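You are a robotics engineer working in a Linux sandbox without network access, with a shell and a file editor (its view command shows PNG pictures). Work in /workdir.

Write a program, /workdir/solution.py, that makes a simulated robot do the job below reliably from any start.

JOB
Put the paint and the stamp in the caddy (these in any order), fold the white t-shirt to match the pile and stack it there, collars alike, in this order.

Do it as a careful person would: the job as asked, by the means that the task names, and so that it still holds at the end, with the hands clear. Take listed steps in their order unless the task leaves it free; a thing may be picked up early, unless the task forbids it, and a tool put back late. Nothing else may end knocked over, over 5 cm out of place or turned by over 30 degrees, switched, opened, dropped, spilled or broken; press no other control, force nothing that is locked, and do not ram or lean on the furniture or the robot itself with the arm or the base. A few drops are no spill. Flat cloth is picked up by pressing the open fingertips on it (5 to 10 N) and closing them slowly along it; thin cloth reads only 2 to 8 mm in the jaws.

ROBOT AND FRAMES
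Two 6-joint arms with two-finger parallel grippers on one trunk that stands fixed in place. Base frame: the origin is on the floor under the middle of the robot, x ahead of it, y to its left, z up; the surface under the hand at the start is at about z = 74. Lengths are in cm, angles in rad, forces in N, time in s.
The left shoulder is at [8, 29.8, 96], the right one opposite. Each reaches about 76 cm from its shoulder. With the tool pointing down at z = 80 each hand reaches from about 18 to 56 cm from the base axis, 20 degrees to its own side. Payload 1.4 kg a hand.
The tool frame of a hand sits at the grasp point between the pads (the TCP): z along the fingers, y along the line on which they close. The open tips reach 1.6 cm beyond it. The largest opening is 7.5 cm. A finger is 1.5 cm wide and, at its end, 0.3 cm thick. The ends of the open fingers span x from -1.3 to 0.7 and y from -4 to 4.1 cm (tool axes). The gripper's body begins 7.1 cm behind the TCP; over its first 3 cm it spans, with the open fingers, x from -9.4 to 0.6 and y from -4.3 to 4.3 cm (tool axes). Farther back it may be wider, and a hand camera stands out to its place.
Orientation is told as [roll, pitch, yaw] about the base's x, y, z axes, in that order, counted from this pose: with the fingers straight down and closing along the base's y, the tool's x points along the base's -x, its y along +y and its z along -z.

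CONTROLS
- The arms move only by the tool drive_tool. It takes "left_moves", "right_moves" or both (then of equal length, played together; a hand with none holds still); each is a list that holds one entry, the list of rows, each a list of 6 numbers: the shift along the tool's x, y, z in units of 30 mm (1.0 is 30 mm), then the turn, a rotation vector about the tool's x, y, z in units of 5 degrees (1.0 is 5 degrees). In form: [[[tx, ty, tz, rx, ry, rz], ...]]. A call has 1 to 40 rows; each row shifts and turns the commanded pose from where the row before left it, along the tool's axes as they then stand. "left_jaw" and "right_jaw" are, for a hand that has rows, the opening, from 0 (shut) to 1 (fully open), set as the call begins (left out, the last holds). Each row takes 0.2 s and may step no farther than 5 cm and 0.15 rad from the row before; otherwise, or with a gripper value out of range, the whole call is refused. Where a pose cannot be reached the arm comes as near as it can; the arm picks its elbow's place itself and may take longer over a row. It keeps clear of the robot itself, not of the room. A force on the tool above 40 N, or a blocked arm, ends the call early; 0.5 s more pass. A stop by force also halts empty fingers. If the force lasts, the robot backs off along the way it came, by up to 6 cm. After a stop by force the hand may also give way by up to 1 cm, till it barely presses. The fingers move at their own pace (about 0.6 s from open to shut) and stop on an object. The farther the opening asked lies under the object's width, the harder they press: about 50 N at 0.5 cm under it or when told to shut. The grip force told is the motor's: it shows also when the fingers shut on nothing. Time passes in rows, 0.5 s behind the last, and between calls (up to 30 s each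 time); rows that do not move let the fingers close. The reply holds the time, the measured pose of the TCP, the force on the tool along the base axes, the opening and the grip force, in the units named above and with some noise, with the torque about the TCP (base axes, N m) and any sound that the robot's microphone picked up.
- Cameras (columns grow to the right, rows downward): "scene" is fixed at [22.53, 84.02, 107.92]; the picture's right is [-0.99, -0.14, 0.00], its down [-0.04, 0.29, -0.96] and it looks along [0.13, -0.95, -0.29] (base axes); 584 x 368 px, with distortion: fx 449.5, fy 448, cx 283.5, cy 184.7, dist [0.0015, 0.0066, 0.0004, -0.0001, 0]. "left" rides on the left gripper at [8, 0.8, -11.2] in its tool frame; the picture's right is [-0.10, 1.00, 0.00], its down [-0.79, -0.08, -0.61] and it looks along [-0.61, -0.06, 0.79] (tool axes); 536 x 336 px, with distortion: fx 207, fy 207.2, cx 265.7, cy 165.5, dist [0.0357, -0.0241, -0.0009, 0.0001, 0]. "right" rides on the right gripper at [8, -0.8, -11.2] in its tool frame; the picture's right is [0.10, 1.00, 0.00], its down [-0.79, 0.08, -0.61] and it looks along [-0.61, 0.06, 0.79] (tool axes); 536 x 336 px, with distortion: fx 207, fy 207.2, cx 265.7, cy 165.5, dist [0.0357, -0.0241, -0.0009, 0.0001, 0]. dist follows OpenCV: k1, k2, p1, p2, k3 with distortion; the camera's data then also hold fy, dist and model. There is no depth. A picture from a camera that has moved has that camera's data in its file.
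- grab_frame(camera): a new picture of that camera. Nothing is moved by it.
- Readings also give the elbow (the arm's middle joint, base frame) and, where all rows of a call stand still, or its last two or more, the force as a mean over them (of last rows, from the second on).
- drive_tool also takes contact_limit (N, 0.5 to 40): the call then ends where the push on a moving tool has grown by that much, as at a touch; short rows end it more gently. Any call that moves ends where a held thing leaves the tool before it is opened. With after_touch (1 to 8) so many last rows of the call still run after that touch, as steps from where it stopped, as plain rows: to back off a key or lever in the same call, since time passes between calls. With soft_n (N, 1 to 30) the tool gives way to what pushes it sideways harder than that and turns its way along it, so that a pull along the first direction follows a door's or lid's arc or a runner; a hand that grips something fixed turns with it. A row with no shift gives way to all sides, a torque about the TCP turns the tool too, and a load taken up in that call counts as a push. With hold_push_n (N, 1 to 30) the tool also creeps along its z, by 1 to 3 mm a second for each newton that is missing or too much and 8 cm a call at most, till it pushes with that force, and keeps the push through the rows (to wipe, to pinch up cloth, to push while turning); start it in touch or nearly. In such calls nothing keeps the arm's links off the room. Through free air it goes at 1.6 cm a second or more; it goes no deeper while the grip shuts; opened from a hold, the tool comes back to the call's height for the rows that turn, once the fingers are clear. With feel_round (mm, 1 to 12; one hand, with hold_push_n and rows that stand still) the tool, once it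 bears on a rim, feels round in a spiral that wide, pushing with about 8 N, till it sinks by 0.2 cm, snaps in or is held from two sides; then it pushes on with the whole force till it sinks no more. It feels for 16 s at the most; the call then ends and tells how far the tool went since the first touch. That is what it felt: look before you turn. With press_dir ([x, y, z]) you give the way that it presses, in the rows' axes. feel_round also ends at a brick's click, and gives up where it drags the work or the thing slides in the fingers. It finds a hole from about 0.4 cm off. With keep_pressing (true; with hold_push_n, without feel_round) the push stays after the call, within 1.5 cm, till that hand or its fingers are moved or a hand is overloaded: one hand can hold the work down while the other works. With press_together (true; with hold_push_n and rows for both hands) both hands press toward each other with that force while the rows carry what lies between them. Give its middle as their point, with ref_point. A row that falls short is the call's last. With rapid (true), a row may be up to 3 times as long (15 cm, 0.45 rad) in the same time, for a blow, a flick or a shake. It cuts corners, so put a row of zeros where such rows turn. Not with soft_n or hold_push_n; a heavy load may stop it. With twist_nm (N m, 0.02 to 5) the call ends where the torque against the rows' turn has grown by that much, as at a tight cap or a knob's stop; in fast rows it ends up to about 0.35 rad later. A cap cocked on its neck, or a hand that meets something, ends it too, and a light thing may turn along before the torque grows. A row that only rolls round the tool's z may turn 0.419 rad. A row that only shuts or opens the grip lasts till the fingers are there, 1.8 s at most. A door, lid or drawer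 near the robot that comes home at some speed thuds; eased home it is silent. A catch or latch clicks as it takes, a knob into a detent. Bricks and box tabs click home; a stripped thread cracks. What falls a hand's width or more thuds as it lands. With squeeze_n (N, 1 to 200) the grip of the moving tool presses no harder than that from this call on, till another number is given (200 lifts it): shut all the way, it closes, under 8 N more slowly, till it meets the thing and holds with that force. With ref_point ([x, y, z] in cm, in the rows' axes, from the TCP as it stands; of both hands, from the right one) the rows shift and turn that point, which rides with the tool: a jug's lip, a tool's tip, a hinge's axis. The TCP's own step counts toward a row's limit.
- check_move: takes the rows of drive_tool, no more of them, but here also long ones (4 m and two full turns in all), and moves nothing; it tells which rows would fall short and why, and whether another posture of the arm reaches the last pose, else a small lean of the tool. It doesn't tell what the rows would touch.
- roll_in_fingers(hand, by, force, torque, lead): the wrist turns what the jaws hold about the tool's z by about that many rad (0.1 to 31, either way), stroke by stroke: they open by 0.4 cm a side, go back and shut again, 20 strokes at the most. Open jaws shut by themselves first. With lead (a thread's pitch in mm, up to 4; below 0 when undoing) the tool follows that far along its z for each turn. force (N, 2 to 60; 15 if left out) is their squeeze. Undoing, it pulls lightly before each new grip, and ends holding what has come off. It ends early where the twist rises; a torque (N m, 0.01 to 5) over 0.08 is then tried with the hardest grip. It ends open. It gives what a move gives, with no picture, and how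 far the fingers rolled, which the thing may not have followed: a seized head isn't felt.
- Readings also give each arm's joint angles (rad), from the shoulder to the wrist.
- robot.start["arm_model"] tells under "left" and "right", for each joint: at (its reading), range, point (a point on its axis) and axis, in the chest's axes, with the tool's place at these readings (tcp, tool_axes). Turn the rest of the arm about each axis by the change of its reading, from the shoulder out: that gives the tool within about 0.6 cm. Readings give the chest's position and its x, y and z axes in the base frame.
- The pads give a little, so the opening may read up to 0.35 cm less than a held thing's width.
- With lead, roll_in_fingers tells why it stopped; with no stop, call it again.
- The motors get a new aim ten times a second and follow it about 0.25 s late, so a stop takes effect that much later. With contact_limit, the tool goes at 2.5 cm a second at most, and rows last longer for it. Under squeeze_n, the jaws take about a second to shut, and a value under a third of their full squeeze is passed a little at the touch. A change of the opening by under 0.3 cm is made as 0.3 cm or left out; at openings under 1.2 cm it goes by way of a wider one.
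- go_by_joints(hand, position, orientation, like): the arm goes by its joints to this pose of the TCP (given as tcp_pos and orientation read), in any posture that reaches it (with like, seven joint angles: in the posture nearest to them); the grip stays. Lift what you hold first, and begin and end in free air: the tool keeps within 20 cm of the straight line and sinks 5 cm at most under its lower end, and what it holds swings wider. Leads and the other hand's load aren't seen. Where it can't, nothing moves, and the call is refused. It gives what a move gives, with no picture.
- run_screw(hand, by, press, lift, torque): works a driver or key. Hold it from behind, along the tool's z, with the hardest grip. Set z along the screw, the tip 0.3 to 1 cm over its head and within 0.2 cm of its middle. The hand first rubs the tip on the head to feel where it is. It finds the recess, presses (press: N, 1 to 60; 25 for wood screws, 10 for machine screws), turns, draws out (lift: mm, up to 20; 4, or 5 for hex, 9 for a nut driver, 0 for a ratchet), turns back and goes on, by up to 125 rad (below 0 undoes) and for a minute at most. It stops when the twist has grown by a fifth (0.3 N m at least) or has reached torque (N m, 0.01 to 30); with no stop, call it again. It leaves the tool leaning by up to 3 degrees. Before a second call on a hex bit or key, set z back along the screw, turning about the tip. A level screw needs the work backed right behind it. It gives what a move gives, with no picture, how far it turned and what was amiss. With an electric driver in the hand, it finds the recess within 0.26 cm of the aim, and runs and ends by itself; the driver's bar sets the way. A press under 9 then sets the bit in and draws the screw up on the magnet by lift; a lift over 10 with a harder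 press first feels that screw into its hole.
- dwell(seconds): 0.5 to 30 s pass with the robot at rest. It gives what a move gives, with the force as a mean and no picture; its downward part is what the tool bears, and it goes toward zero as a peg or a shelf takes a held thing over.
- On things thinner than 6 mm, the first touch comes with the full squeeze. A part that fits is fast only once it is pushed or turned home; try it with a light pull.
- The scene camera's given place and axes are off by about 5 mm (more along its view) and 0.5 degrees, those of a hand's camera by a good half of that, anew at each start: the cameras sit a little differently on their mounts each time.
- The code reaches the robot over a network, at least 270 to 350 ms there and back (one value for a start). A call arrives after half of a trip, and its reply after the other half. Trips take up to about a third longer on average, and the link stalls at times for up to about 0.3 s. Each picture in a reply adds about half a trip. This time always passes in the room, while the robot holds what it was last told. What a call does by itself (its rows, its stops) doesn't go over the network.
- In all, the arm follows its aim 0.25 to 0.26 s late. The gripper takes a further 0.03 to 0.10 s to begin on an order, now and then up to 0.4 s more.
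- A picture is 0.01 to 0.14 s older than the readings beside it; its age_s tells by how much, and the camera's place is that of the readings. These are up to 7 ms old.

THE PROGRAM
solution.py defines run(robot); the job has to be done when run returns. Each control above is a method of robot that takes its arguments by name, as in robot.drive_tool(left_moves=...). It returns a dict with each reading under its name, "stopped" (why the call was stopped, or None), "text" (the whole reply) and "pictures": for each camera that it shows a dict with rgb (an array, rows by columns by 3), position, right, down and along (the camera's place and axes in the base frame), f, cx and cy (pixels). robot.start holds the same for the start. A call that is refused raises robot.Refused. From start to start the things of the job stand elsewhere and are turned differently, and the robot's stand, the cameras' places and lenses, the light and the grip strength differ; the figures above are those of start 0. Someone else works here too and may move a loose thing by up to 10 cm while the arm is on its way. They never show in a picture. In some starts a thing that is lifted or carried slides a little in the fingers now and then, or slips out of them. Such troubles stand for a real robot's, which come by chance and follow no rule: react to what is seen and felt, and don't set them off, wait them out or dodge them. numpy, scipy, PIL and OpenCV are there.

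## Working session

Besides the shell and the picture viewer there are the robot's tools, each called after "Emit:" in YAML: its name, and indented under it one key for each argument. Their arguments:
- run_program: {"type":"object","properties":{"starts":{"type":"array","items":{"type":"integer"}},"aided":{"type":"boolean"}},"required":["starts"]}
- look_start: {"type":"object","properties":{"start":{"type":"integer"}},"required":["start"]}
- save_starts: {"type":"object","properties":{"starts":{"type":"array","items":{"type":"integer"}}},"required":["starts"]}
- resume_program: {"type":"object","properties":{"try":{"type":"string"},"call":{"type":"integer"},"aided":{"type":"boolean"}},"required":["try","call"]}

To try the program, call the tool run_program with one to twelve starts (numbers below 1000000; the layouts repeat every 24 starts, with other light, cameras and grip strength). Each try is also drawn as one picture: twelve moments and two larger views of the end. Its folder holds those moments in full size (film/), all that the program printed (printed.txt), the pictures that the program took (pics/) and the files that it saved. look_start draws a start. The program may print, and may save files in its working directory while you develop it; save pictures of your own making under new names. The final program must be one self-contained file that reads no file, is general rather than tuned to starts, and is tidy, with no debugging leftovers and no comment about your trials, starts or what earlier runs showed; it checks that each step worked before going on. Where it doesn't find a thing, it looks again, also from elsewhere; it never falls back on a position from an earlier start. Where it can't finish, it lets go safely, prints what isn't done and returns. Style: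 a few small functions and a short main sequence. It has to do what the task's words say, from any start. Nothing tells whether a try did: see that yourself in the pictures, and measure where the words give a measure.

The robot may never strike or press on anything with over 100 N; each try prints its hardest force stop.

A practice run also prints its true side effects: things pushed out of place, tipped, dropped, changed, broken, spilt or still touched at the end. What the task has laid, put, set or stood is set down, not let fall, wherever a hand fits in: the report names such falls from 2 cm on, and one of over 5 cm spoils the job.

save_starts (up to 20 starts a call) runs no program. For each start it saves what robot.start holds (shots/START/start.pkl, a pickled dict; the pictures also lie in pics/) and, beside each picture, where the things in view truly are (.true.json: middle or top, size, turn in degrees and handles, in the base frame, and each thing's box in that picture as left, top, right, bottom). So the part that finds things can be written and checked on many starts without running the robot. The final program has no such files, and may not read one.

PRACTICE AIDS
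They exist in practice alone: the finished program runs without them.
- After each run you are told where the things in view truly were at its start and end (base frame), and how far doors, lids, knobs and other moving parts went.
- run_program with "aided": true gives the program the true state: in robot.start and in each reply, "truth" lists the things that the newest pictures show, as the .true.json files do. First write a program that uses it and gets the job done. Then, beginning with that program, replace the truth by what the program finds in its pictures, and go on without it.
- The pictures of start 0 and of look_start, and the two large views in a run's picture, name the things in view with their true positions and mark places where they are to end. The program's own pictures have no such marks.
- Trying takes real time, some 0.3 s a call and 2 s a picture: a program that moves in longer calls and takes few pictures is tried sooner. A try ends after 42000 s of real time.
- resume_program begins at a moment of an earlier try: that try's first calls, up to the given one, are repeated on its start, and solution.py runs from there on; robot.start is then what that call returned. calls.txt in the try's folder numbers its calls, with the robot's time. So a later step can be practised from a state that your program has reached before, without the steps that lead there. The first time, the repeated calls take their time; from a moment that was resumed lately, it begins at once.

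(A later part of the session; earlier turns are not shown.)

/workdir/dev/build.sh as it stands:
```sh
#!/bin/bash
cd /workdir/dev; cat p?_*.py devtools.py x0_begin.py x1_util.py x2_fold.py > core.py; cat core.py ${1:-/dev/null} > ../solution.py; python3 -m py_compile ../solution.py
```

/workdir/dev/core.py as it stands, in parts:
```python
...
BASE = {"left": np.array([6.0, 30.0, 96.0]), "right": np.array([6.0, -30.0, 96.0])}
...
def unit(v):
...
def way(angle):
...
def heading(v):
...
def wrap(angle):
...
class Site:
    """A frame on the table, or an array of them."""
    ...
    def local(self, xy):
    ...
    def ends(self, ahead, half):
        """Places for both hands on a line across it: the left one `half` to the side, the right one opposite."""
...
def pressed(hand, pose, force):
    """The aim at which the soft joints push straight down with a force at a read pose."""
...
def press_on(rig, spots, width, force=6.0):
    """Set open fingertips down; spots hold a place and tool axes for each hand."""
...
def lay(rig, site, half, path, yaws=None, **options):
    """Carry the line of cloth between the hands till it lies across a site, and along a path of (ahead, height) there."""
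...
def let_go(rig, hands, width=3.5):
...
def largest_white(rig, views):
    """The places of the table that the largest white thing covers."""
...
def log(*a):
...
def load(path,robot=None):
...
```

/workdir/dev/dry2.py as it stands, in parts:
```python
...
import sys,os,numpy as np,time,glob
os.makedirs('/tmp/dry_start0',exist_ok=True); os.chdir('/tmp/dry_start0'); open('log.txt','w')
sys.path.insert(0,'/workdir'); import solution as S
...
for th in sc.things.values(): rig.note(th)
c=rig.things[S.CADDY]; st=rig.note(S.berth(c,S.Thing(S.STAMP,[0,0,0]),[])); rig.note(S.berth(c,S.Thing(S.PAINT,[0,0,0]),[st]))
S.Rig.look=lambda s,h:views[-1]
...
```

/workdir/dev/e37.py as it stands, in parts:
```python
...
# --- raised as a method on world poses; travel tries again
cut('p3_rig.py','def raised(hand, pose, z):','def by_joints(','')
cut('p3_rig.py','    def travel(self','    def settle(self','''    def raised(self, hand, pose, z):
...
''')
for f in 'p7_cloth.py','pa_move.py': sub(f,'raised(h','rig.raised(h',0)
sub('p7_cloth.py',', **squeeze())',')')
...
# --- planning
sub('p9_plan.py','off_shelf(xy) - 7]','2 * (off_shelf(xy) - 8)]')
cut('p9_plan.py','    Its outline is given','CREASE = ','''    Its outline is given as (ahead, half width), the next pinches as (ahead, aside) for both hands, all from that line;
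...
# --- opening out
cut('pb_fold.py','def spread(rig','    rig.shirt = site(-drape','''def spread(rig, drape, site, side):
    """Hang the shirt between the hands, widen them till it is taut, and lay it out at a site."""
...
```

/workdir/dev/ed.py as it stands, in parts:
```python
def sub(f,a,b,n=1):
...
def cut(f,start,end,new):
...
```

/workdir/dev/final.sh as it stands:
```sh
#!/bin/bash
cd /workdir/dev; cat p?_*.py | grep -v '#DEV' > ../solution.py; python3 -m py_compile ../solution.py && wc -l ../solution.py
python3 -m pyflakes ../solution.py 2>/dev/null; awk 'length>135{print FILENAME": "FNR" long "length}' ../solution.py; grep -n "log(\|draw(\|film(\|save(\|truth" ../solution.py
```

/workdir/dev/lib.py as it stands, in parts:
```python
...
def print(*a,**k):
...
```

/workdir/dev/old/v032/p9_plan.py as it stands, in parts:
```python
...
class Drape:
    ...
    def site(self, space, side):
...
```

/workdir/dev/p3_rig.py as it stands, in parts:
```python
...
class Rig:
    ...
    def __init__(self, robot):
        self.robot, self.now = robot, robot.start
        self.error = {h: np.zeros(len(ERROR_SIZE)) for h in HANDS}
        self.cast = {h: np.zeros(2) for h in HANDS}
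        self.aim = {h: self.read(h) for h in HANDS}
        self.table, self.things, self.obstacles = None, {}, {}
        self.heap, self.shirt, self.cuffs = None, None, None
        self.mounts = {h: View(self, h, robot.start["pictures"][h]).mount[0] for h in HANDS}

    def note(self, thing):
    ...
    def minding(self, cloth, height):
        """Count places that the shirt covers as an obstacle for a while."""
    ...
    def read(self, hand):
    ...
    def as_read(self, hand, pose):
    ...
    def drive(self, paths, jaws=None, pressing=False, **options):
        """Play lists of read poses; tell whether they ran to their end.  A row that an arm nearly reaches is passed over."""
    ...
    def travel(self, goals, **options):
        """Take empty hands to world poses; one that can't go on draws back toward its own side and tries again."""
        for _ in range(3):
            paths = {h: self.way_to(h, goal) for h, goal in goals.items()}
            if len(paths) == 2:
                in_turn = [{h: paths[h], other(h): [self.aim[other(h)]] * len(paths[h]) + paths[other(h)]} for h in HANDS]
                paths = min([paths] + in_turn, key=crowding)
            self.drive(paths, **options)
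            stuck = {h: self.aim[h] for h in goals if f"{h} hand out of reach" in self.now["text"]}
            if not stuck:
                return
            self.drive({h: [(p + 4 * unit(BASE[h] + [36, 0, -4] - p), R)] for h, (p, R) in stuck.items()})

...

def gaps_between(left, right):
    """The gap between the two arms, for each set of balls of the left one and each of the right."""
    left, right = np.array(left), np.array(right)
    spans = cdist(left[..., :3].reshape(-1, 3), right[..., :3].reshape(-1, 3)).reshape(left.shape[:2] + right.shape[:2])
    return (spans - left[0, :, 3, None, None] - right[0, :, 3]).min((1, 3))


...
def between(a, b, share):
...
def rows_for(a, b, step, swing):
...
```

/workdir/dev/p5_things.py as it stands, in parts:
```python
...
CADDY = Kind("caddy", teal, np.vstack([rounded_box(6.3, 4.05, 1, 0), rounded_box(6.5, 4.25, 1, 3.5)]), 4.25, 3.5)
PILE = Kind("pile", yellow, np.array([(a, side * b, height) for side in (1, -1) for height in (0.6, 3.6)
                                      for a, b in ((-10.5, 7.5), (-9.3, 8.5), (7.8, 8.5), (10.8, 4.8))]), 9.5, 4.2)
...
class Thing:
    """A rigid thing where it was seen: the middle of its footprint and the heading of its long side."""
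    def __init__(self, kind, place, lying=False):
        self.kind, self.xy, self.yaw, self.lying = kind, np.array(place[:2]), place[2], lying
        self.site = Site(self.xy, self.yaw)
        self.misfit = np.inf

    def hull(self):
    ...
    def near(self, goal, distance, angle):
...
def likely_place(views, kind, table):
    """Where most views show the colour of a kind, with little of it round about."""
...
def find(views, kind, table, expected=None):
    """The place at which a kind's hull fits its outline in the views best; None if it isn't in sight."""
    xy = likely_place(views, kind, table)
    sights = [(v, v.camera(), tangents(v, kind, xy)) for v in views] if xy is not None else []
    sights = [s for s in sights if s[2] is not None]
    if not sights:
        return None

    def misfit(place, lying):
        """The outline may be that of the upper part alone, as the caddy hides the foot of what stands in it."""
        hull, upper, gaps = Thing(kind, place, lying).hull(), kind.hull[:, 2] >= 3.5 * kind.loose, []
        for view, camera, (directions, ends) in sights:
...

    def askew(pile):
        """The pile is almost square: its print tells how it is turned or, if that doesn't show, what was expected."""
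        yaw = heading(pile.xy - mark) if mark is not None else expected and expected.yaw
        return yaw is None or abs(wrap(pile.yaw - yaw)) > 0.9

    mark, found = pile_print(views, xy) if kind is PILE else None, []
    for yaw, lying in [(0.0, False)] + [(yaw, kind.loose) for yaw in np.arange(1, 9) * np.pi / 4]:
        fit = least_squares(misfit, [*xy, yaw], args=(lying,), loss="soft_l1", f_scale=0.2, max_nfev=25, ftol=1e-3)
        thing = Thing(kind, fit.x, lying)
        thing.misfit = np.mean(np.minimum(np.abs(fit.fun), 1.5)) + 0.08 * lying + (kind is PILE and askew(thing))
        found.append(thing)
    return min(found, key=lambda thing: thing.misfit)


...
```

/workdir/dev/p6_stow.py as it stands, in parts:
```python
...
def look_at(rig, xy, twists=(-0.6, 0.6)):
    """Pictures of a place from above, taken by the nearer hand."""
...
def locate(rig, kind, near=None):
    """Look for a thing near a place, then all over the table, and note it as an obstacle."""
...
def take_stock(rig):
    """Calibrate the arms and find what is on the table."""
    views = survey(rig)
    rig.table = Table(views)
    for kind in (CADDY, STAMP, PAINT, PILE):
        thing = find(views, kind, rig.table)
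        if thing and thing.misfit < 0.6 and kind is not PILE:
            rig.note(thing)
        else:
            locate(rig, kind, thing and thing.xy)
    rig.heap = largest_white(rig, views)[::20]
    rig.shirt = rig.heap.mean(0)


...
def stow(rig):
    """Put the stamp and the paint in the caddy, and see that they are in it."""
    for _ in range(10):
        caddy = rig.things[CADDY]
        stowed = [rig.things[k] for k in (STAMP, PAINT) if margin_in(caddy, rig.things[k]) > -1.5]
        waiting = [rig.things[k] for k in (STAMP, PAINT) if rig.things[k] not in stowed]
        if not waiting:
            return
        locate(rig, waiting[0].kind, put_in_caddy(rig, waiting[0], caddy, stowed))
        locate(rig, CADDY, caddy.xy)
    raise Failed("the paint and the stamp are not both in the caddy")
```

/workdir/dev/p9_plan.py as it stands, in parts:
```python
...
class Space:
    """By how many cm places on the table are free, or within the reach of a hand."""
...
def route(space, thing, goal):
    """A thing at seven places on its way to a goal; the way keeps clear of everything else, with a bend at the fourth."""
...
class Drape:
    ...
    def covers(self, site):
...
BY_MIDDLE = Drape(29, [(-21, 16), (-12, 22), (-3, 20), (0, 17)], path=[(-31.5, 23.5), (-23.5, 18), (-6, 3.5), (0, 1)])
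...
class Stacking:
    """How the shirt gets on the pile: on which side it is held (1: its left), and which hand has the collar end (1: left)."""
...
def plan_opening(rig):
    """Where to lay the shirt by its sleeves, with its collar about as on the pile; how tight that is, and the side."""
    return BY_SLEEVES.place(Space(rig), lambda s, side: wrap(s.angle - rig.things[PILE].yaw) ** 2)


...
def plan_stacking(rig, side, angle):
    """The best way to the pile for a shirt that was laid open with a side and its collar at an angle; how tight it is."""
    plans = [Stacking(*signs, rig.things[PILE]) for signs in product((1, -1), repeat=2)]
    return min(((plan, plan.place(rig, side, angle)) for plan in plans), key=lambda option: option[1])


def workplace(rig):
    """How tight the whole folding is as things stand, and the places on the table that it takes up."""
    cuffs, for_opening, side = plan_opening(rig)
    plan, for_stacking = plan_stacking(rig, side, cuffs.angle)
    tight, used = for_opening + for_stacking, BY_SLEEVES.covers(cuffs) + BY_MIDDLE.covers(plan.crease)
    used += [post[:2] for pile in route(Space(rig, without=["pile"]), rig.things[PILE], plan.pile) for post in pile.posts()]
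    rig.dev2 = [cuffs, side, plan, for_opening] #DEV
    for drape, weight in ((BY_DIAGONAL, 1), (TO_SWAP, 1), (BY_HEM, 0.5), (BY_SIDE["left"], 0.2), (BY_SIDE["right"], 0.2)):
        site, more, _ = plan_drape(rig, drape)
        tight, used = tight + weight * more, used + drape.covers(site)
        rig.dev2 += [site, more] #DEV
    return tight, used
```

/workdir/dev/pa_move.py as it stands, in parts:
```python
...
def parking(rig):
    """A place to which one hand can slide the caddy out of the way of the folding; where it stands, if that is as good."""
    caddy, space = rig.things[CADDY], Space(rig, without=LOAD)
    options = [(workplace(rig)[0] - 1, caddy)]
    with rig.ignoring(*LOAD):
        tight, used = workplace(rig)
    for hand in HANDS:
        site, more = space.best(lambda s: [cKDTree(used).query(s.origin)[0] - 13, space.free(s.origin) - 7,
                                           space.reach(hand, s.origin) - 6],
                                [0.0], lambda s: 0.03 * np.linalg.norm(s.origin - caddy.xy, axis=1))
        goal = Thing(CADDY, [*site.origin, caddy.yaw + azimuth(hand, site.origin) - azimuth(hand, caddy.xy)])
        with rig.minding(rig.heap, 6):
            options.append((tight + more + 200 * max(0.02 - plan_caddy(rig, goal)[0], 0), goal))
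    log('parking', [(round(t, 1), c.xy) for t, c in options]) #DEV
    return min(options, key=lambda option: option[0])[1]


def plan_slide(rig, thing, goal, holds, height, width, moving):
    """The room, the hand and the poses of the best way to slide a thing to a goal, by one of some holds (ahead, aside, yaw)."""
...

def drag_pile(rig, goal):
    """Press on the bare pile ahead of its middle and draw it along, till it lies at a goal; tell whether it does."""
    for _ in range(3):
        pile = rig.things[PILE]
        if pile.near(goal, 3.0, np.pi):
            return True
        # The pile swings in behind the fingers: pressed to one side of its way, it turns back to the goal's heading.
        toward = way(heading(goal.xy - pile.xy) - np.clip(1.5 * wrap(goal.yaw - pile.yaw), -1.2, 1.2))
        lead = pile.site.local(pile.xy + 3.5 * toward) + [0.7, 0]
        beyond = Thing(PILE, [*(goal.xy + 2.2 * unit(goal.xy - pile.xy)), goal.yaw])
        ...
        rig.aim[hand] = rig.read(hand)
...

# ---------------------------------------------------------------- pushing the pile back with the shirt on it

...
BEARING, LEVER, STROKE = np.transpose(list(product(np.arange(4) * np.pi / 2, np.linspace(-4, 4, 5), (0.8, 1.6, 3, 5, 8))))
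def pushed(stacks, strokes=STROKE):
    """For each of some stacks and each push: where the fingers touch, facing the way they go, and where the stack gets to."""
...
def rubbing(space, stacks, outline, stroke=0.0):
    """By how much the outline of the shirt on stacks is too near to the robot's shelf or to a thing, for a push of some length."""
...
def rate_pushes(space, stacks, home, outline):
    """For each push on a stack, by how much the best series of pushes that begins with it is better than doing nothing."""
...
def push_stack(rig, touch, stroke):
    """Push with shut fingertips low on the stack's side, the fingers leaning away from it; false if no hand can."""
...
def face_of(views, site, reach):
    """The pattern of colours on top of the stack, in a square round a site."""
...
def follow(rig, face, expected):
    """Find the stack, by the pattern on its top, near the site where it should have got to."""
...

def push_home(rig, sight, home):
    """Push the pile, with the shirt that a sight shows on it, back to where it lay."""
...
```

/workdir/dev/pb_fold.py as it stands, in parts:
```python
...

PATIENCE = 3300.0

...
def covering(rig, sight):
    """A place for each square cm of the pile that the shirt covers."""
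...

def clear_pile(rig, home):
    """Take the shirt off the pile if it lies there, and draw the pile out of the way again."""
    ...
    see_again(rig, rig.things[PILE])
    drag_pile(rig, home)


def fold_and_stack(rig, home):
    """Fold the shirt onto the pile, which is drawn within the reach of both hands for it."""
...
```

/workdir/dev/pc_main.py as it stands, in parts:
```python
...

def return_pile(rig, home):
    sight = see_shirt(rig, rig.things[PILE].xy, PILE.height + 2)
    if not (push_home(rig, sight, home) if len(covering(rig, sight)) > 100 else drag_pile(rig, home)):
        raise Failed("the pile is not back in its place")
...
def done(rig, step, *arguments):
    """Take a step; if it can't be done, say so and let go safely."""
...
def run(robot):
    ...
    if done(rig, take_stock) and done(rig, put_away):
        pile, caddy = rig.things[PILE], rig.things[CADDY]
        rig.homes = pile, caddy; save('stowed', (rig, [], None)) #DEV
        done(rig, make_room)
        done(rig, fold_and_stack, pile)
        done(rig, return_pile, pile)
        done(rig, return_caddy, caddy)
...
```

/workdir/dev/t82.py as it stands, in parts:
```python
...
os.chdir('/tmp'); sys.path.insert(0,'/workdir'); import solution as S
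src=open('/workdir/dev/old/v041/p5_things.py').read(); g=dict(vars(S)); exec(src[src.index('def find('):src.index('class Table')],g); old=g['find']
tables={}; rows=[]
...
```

View /workdir/runs/042_start5/film.png

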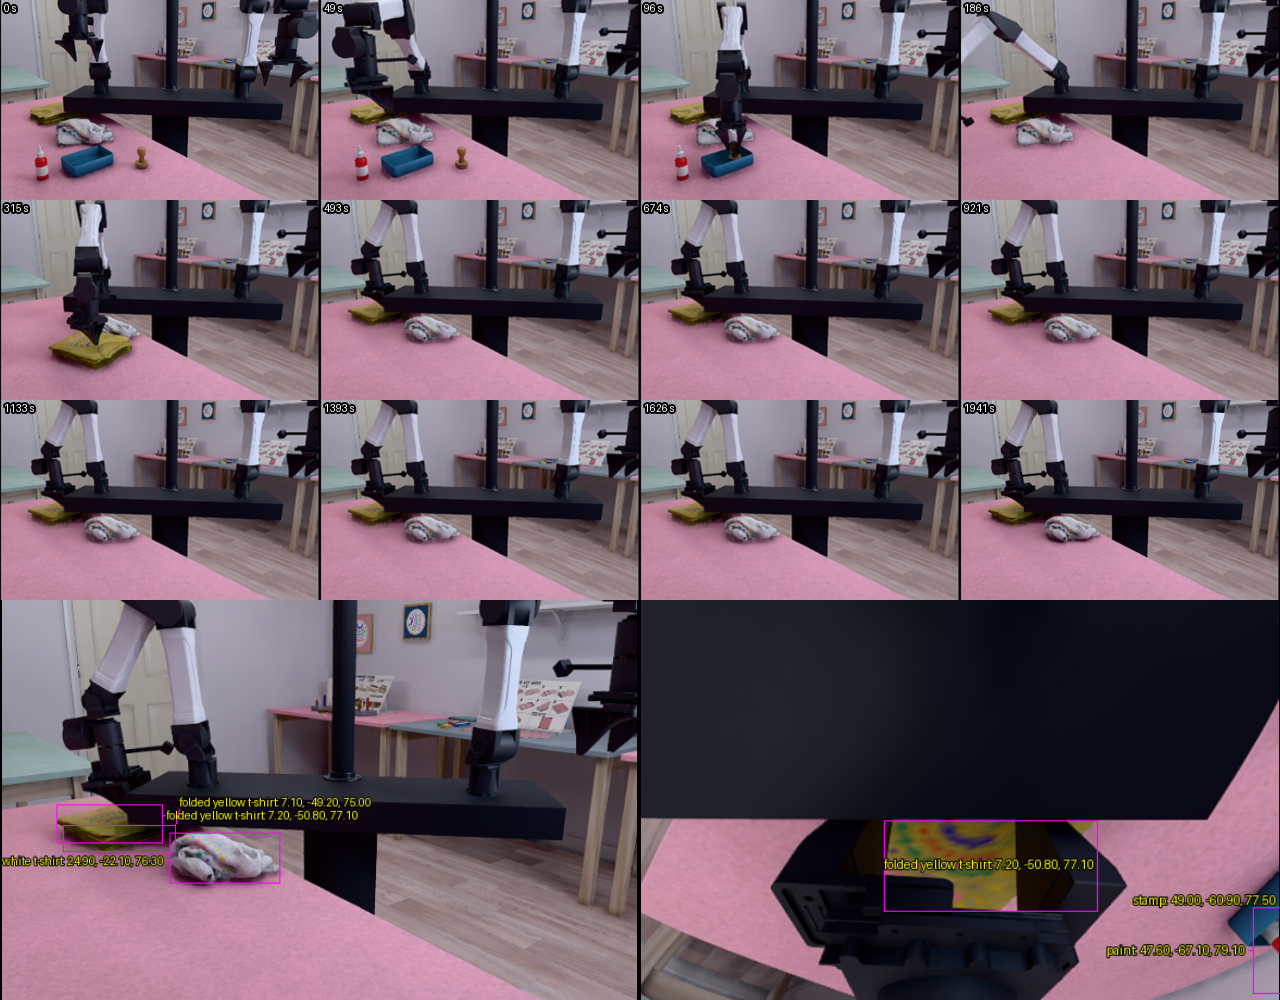

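```bash
cd /workdir/dev; python3 - <<'E'
from ed import *
# finding: the expected pose is one of the starts again
sub('p5_things.py','''    xy = likely_place(views, kind, table)
''','''    xy, first = (expected.xy, expected.yaw) if expected else (likely_place(views, kind, table), 0.0)
''')
sub('p5_things.py','[*xy, yaw], args','[*xy, first + yaw], args')
sub('p5_things.py','''        thing = Thing(kind, fit.x, lying)
''','''        thing = Thing(kind, fit.x, lying)
        thing.edges = len(fit.fun) - 2
''')
sub('p5_things.py','''        self.misfit = np.inf
''','''        self.misfit, self.edges = np.inf, 0
''')
sub('p5_things.py','''(kind is PILE and askew(thing))
        found.append(thing)
    return min(found, key=lambda thing: thing.misfit)''','''(kind is PILE and askew(thing))
        found.append(thing)
    return min(found, key=lambda thing: thing.misfit + 0.4 * bool(expected) * min(abs(wrap(thing.yaw - first)), 0.4))''')
sub('p5_things.py','''    rig.heap, ''','''    rig.heap, ''') if 0 else None
# a stuck hand
sub('p3_rig.py','''one that can't go on draws back toward its own side and tries again.''','''one that can't go on draws back and tries again.''')
sub('p3_rig.py','''[(p + 4 * unit(BASE[h] + [36, 0, -4] - p), R)] for h, (p, R) in stuck.items()})''','''[(p + 4 * way_out(h, p), R)] for h, (p, R) in stuck.items()})''')
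sub('p3_rig.py','''def gaps_between(''','''def way_out(hand, p):
    """Where a hand that is stuck should go: away from the shelf if it is low beside it, else toward its own side."""
    away = np.array([p[0] - 5, p[1] - np.clip(p[1], -33, 33), 0])
    return unit(away if np.linalg.norm(away) < 21 and p[2] < 92 else BASE[hand] + [36, 0, -4] - p)


def gaps_between(''')
# the pile's home
sub('p3_rig.py','self.heap, self.shirt, self.cuffs = None, None, None','self.home, self.heap, self.shirt, self.cuffs = None, None, None, None')
sub('p6_stow.py','    rig.heap = largest_white(rig, views)[::20]','    rig.home, rig.heap = rig.things[PILE], largest_white(rig, views)[::20]')
sub('p9_plan.py','wrap(s.angle - rig.things[PILE].yaw) ** 2','wrap(s.angle - rig.home.yaw) ** 2')
sub('p9_plan.py','Stacking(*signs, rig.things[PILE])','Stacking(*signs, rig.home)')
sub('p9_plan.py','route(Space(rig, without=["pile"]), rig.things[PILE], plan.pile)','route(Space(rig, without=["pile"]), rig.home, plan.pile)')
sub('pb_fold.py','def clear_pile(rig, home):','def clear_pile(rig):')
sub('pb_fold.py','    drag_pile(rig, home)\n','    drag_pile(rig, rig.home, 5.0)\n')
sub('pb_fold.py','def fold_and_stack(rig, home):','def fold_and_stack(rig):')
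sub('pb_fold.py','clear_pile(rig, home)','clear_pile(rig)')
sub('pb_fold.py','PATIENCE = 3300.0','PATIENCE = 3000.0')
sub('pc_main.py','def return_pile(rig, home):','def return_pile(rig):')
sub('pc_main.py','push_home(rig, sight, home) if len(covering(rig, sight)) > 100 else drag_pile(rig, home))','push_home(rig, sight) if len(covering(rig, sight)) > 100 else drag_pile(rig, rig.home))')
sub('pc_main.py','''        pile, caddy = rig.things[PILE], rig.things[CADDY]
        rig.homes = pile, caddy; save''','''        caddy = rig.things[CADDY]
        rig.homes = rig.home, caddy; save''')
sub('pc_main.py','done(rig, fold_and_stack, pile)','done(rig, fold_and_stack)')
sub('pc_main.py','done(rig, return_pile, pile)','done(rig, return_pile)')
cut('pa_move.py','def drag_pile','# ---------------------------------------------------------------- pushing the pile back','''def plan_drag(rig, pile, goal):
    """Where to press on the pile, the hand and its poses.

    The pile swings in behind the fingers: pressed to one side of its way, it turns back to the goal's heading.
    """
    beyond = Thing(PILE, [*(goal.xy + 2.2 * unit(goal.xy - pile.xy)), goal.yaw])
    wished, plans = heading(goal.xy - pile.xy) - np.clip(1.5 * wrap(goal.yaw - pile.yaw), -1.2, 1.2), []
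    for off in (0, 0.5, -0.5):
        lead = pile.site.local(pile.xy + 3.5 * way(wished + off)) + [0.7, 0]
        holds = [(*lead, k * np.pi / 6) for k in range(12)]
        room, hand, poses = plan_slide(rig, pile, beyond, holds, PILE.height, 0.0, ["pile"])
        log('DRAG', pile.xy, round(np.degrees(pile.yaw)), 'via', route(Space(rig, without=["pile"]), pile, beyond)[3].xy, 'to', goal.xy, round(np.degrees(goal.yaw)), 'lead', lead, 'room', round(room, 2)) #DEV
        plans.append((room - 0.03 * abs(off), pile.site(*lead), hand, poses))
        if room > 0.05:
            break
    return max(plans, key=lambda plan: plan[0])[1:]


def drag_pile(rig, goal, within=3.0):
    """Press on the bare pile ahead of its middle and draw it along, till it lies at a goal; tell whether it does."""
    for _ in range(4):
        if rig.things[PILE].near(goal, within, np.pi):
            break
        spot, hand, poses = plan_drag(rig, rig.things[PILE], goal)
        press_on(rig, {hand: (spot, poses[0][1])}, 0.0)
        rows = [between(a, b, share) for a, b in zip(poses, poses[1:])
                for share in np.linspace(0, 1, 1 + rows_for(a, b, 1.3, 0.1))[1:]]
        rig.drive({hand: [pressed(hand, rig.as_read(hand, pose), 6.0) for pose in rows]}, pressing=True)
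        rig.aim[hand] = rig.read(hand)
        let_go(rig, [hand], 0.0)
        see_again(rig, goal)
    return rig.things[PILE].near(goal, 4.7, 0.48)


def see_again(rig, expected):
    """Find the bare pile near where it should have got to, with more pictures if few of its edges show; or else anywhere."""
    views = []
    for twists, edges in (((-0.6, 0.6), 14), ((-1.3, 0, 1.3), 0)):
        views += look_at(rig, expected.xy, twists)
        found = find(views, PILE, rig.table, expected)
        log('see_again', found and (found.xy, round(np.degrees(wrap(found.yaw))), round(float(found.misfit), 2), found.edges), 'TRUE', [(t['centre'], t['yaw'] + 90) for t in rig.robot.truth or [] if 'yellow' in t['name']]) #DEV
        if found and found.misfit < 0.8 and found.edges > edges and found.near(expected, 12, np.pi):
            return rig.note(found)
    return locate(rig, PILE, found and found.xy)


''')
cut('pa_move.py','def push_home',None,'''def push_home(rig, sight):
    """Push the pile, with the shirt that a sight shows on it, back to where it lay."""
    stack, space, home = rig.things[PILE], Space(rig, without=["pile"]), rig.home
    face, outline = face_of(sight.views, stack.site, 8), stack.site.local(sight.outline())
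    # By how much the fingers have to go farther, as the last push from the same side has shown.
    slack = np.zeros(len(STROKE))
    for _ in range(24):
        stacks = Site([stack.xy], np.array([stack.yaw]))
        (touches, ends), gains = pushed(stacks), rate_pushes(space, stacks, home, outline)
        log('stack', stack.xy - home.xy, round(wrap(stack.yaw - home.yaw), 2), 'rubbing', rubbing(space, stacks, outline), 'gain', gains.max(), LEVER[np.argmax(gains)], 'slack', slack[::len(slack) // 4]) #DEV
        worthwhile = [k for k in np.argsort(-gains)[:12] if gains[k] > 0]
        made = next((k for k in worthwhile if push_stack(rig, touches[k], STROKE[k] + slack[k])), None)
        if made is None:
            break
        stack = follow(rig, face, ends[made])
        short = (ends[made].origin - stack.xy) @ touches[made].ahead
        slack[BEARING == BEARING[made]] = np.clip(slack[made] + 0.6 * short, -0.4, 1.2)
    return stack.near(home, 4.7, 0.48)
''')
E
./build.sh e_full.py; python3 t82.py 2>&1 | cut -c1-150
cat > t83.py <<'E'
"""room of the real drags, and edge counts"""
import sys,os,numpy as np,time
os.chdir('/tmp'); sys.path.insert(0,'/workdir'); import solution as S
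for s in (77,55,75,21,94,72):
    rig=S.load(f'/workdir/runs/042_start{s}/stowed.pkl')[0]; rig.home=rig.things[S.PILE]
    for n in S.LOAD: rig.obstacles.pop(n)
    rig.note(S.Thing(S.CADDY,[49,-63,1.5] if s!=72 else [52,53,0]))
    cuffs,_,side=S.plan_opening(rig); plan=S.plan_stacking(rig,side,cuffs.angle)[0]
    L=[]; S.log=lambda *a:L.append(a) if a[0]=='DRAG' else None; t=time.time()
    with rig.minding(np.array(S.BY_MIDDLE.covers(plan.crease))[:35],3): S.plan_drag(rig,rig.home,plan.pile)
    S.plan_drag(rig,plan.pile,rig.home)
    print(s%24,round(time.time()-t,1)); [print('   ',*a[1:]) for a in L]
E
python3 t83.py
```

```text
186 [168, 170] push [ 49. -14.] old [  0.76 -12.8    0.57] new [  0.76 -12.8    0.57] tangents 10
186 [184, 186] push [ 49. -14.] old [1.36 4.44 0.31] new [1.36 4.44 0.31] tangents 12
5 [187, 212] drag [  7. -51.] old [ 9 99  9] new [ 9 99  9] tangents 0
5 [237, 262, 287] drag [  7. -51.] old [ 9 99  9] new [ 9 99  9] tangents 0
53 [129, 131] drag [  6. -53.] old [  1.93 -81.73   0.8 ] new [  1.93 -81.73   0.8 ] tangents 29
7 [171, 173] drag [ 18. -47.] old [  1.36 -36.3    0.82] new [0.83 8.22 0.54] tangents 15
7 [181, 183] drag [ 38. -22.] old [1.42 5.14 0.22] new [1.42 5.14 0.22] tangents 7
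7 [189, 191] push [ 38. -22.] old [1.53 4.9  0.21] new [1.53 4.9  0.21] tangents 7
75 [199, 201] drag [ 42. -40.] old [ 0.68 -4.17  0.36] new [1.82 7.39 0.3 ] tangents 8
home 28 old [[0.5, 3.9], [1.5, 77.5]] new [[0.6, 3.4], [1.3, 30.3]]
work 93 old [[0.6, 1.1], [0.9, 4.4]] new [[0.6, 1.1], [0.9, 3.4]]
5 2.7
    [  6.81 -51.74] -33 via [ 19. -62.] to [ 40. -28.] -33 lead [1.95 3.27] room 0.12
    [ 40. -28.] -33 via [ 21. -62.] to [  6.81 -51.74] -33 lead [-0.55 -3.27] room 0.21
7 2.5
    [ 18.89 -48.06] 303 via [ 27. -52.] to [ 40. -40.] 303 lead [1.44 3.42] room 0.19
    [ 40. -40.] 303 via [ 27. -52.] to [ 18.89 -48.06] 303 lead [-0.04 -3.42] room 0.19
3 2.4
    [  5.52 -55.68] 296 via [ 17. -62.] to [ 40. -38.] 296 lead [0.66 3.5 ] room 0.34
    [ 40. -38.] 296 via [ 19. -62.] to [  5.52 -55.68] 296 lead [ 0.74 -3.5 ] room 0.16
21 2.4
    [  9.91 -64.01] -36 via [ 35. -48.] to [ 40. -34.] -36 lead [1.27 3.45] room 0.1
    [ 40. -34.] -36 via [ 21. -58.] to [  9.91 -64.01] -36 lead [ 0.13 -3.45] room 0.2
22 2.4
    [ 15.29 -58.03] 327 via [ 23. -58.] to [ 40. -28.] 327 lead [1.08 3.48] room 0.19
    [ 40. -28.] 327 via [ 23. -58.] to [ 15.29 -58.03] 327 lead [ 0.32 -3.48] room 0.4
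0 2.5
    [ 44.39 -33.46] 24 via [ 41.66 -15.83] to [ 42. -18.] 24 lead [1.63 3.38] room 0.74
    [ 42. -18.] 24 via [ 44.73 -35.64] to [ 44.39 -33.46] 24 lead [-0.23 -3.38] room 0.8
```

```bash
cd /workdir/dev; sed -i 's/^c=rig.things\[S.CADDY\]; st=/rig.home=rig.things[S.PILE]\nc=rig.things[S.CADDY]; st=/' dry2.py; sed -i "s#/tmp/dry_start0#'+D+'#g; s#^os.makedirs(#D='/tmp/dry'+sys.argv[1]+'_start0'; os.makedirs(#" dry2.py; sed -i "s#''+D+''#D#g" dry2.py; head -3 dry2.py | tail -1; (timeout 400 python3 dry2.py 7 2>&1 | tail -6) & (timeout 400 python3 dry2.py 14 2>&1 | tail -6); wait; for k in 7 14; do grep -h "Traceback\|Error\|^stack\|^DRAG" /tmp/dry${k}_start0/log.txt | cut -c1-170 | tail -9; grep -c "OUT OF RANGE" /tmp/dry${k}_start0/log.txt; done
```

```text
D='/tmp/dry'+sys.argv[1]+'_start0'; os.makedirs(D,exist_ok=True); os.chdir(D); open('log.txt','w')
The folded shirt's size and edges are within 2.6 cm of the pile's, and 2.1 cm stick out
The folded shirt's size and edges are within 2.6 cm of the pile's, and 2.1 cm stick out
138.2647726535797
140.51038765907288
DRAG [ 19.15 -48.55] 300 via [ 27. -52.] to [ 40. -38.] 300 lead [0.89 3.49] room 0.16
DRAG [ 40. -38.] 300 via [ 27. -52.] to [ 19.15 -48.55] 300 lead [ 0.51 -3.49] room 0.16
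DRAG [ 19.15 -48.55] 300 via [ 27. -52.] to [ 40. -38.] 300 lead [0.89 3.49] room 0.16
stack [20.85 10.55] 0.0 rubbing [0.] gain 63.31857441131539 4.0 slack [0. 0. 0. 0.]
stack [12.8  8.5] -0.45 rubbing [0.] gain 38.21203296642504 2.0 slack [0. 0. 0. 0.]
stack [12.27  0.44] -0.67 rubbing [0.] gain 33.465355826718636 -2.0 slack [0. 0. 0. 0.]
stack [4.19 0.53] -0.45 rubbing [0.] gain 1.2916989199030269 -4.0 slack [0. 0. 0. 0.]
stack [3.41 0.24] -0.4 rubbing [0.] gain -0.23464930692310237 0.0 slack [0. 0. 0. 0.]
36
DRAG [ 39.5  -52.81] 375 via [ 40.03 -15.8 ] to [ 40. -18.] 375 lead [1.63 3.37] room 0.8
DRAG [ 40. -18.] 375 via [ 39.47 -55.01] to [ 39.5  -52.81] 375 lead [-0.23 -3.37] room 0.77
DRAG [ 39.5  -52.81] 375 via [ 40.03 -15.8 ] to [ 40. -18.] 375 lead [1.63 3.37] room 0.8
stack [ 0.5  34.81] 0.0 rubbing [0.] gain 103.75495335810896 4.0 slack [0. 0. 0. 0.]
stack [ 0.35 26.51] -0.45 rubbing [0.] gain 77.52048852861881 -4.0 slack [0. 0. 0. 0.]
stack [ 1.02 18.23] 0.0 rubbing [0.] gain 47.936935467527206 4.0 slack [0. 0. 0. 0.]
stack [0.87 9.92] -0.45 rubbing [0.] gain 21.44864205034069 -4.0 slack [0. 0. 0. 0.]
stack [1.54 1.64] 0.0 rubbing [0.] gain -0.17013241139450824 4.0 slack [0. 0. 0. 0.]
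0
```

```bash
cd /workdir/dev && ./final.sh 2>&1 | tail -30; wc /workdir/solution.py; grep -n "log(\|#DEV" /workdir/solution.py | head; ls /workdir/runs | tail -20
```

```text
2123 ../solution.py
161:        self.shade = np.log(rgb.mean(2))
216:        red, green, blue = np.log(self.rgb).transpose(2, 0, 1)
217:        hues = np.dstack([red - green, blue - green, np.log(self.rgb.max(2))])
  2123  13979 106183 /workdir/solution.py
161:        self.shade = np.log(rgb.mean(2))
216:        red, green, blue = np.log(self.rgb).transpose(2, 0, 1)
217:        hues = np.dstack([red - green, blue - green, np.log(self.rgb.max(2))])
041_start316
041_start317
041_start318
041_start319
041_start320
041_start321
041_start322
041_start323
042_start149
042_start186
042_start21
042_start5
042_start53
042_start55
042_start7
042_start72
042_start75
042_start77
042_start79
042_start94
```

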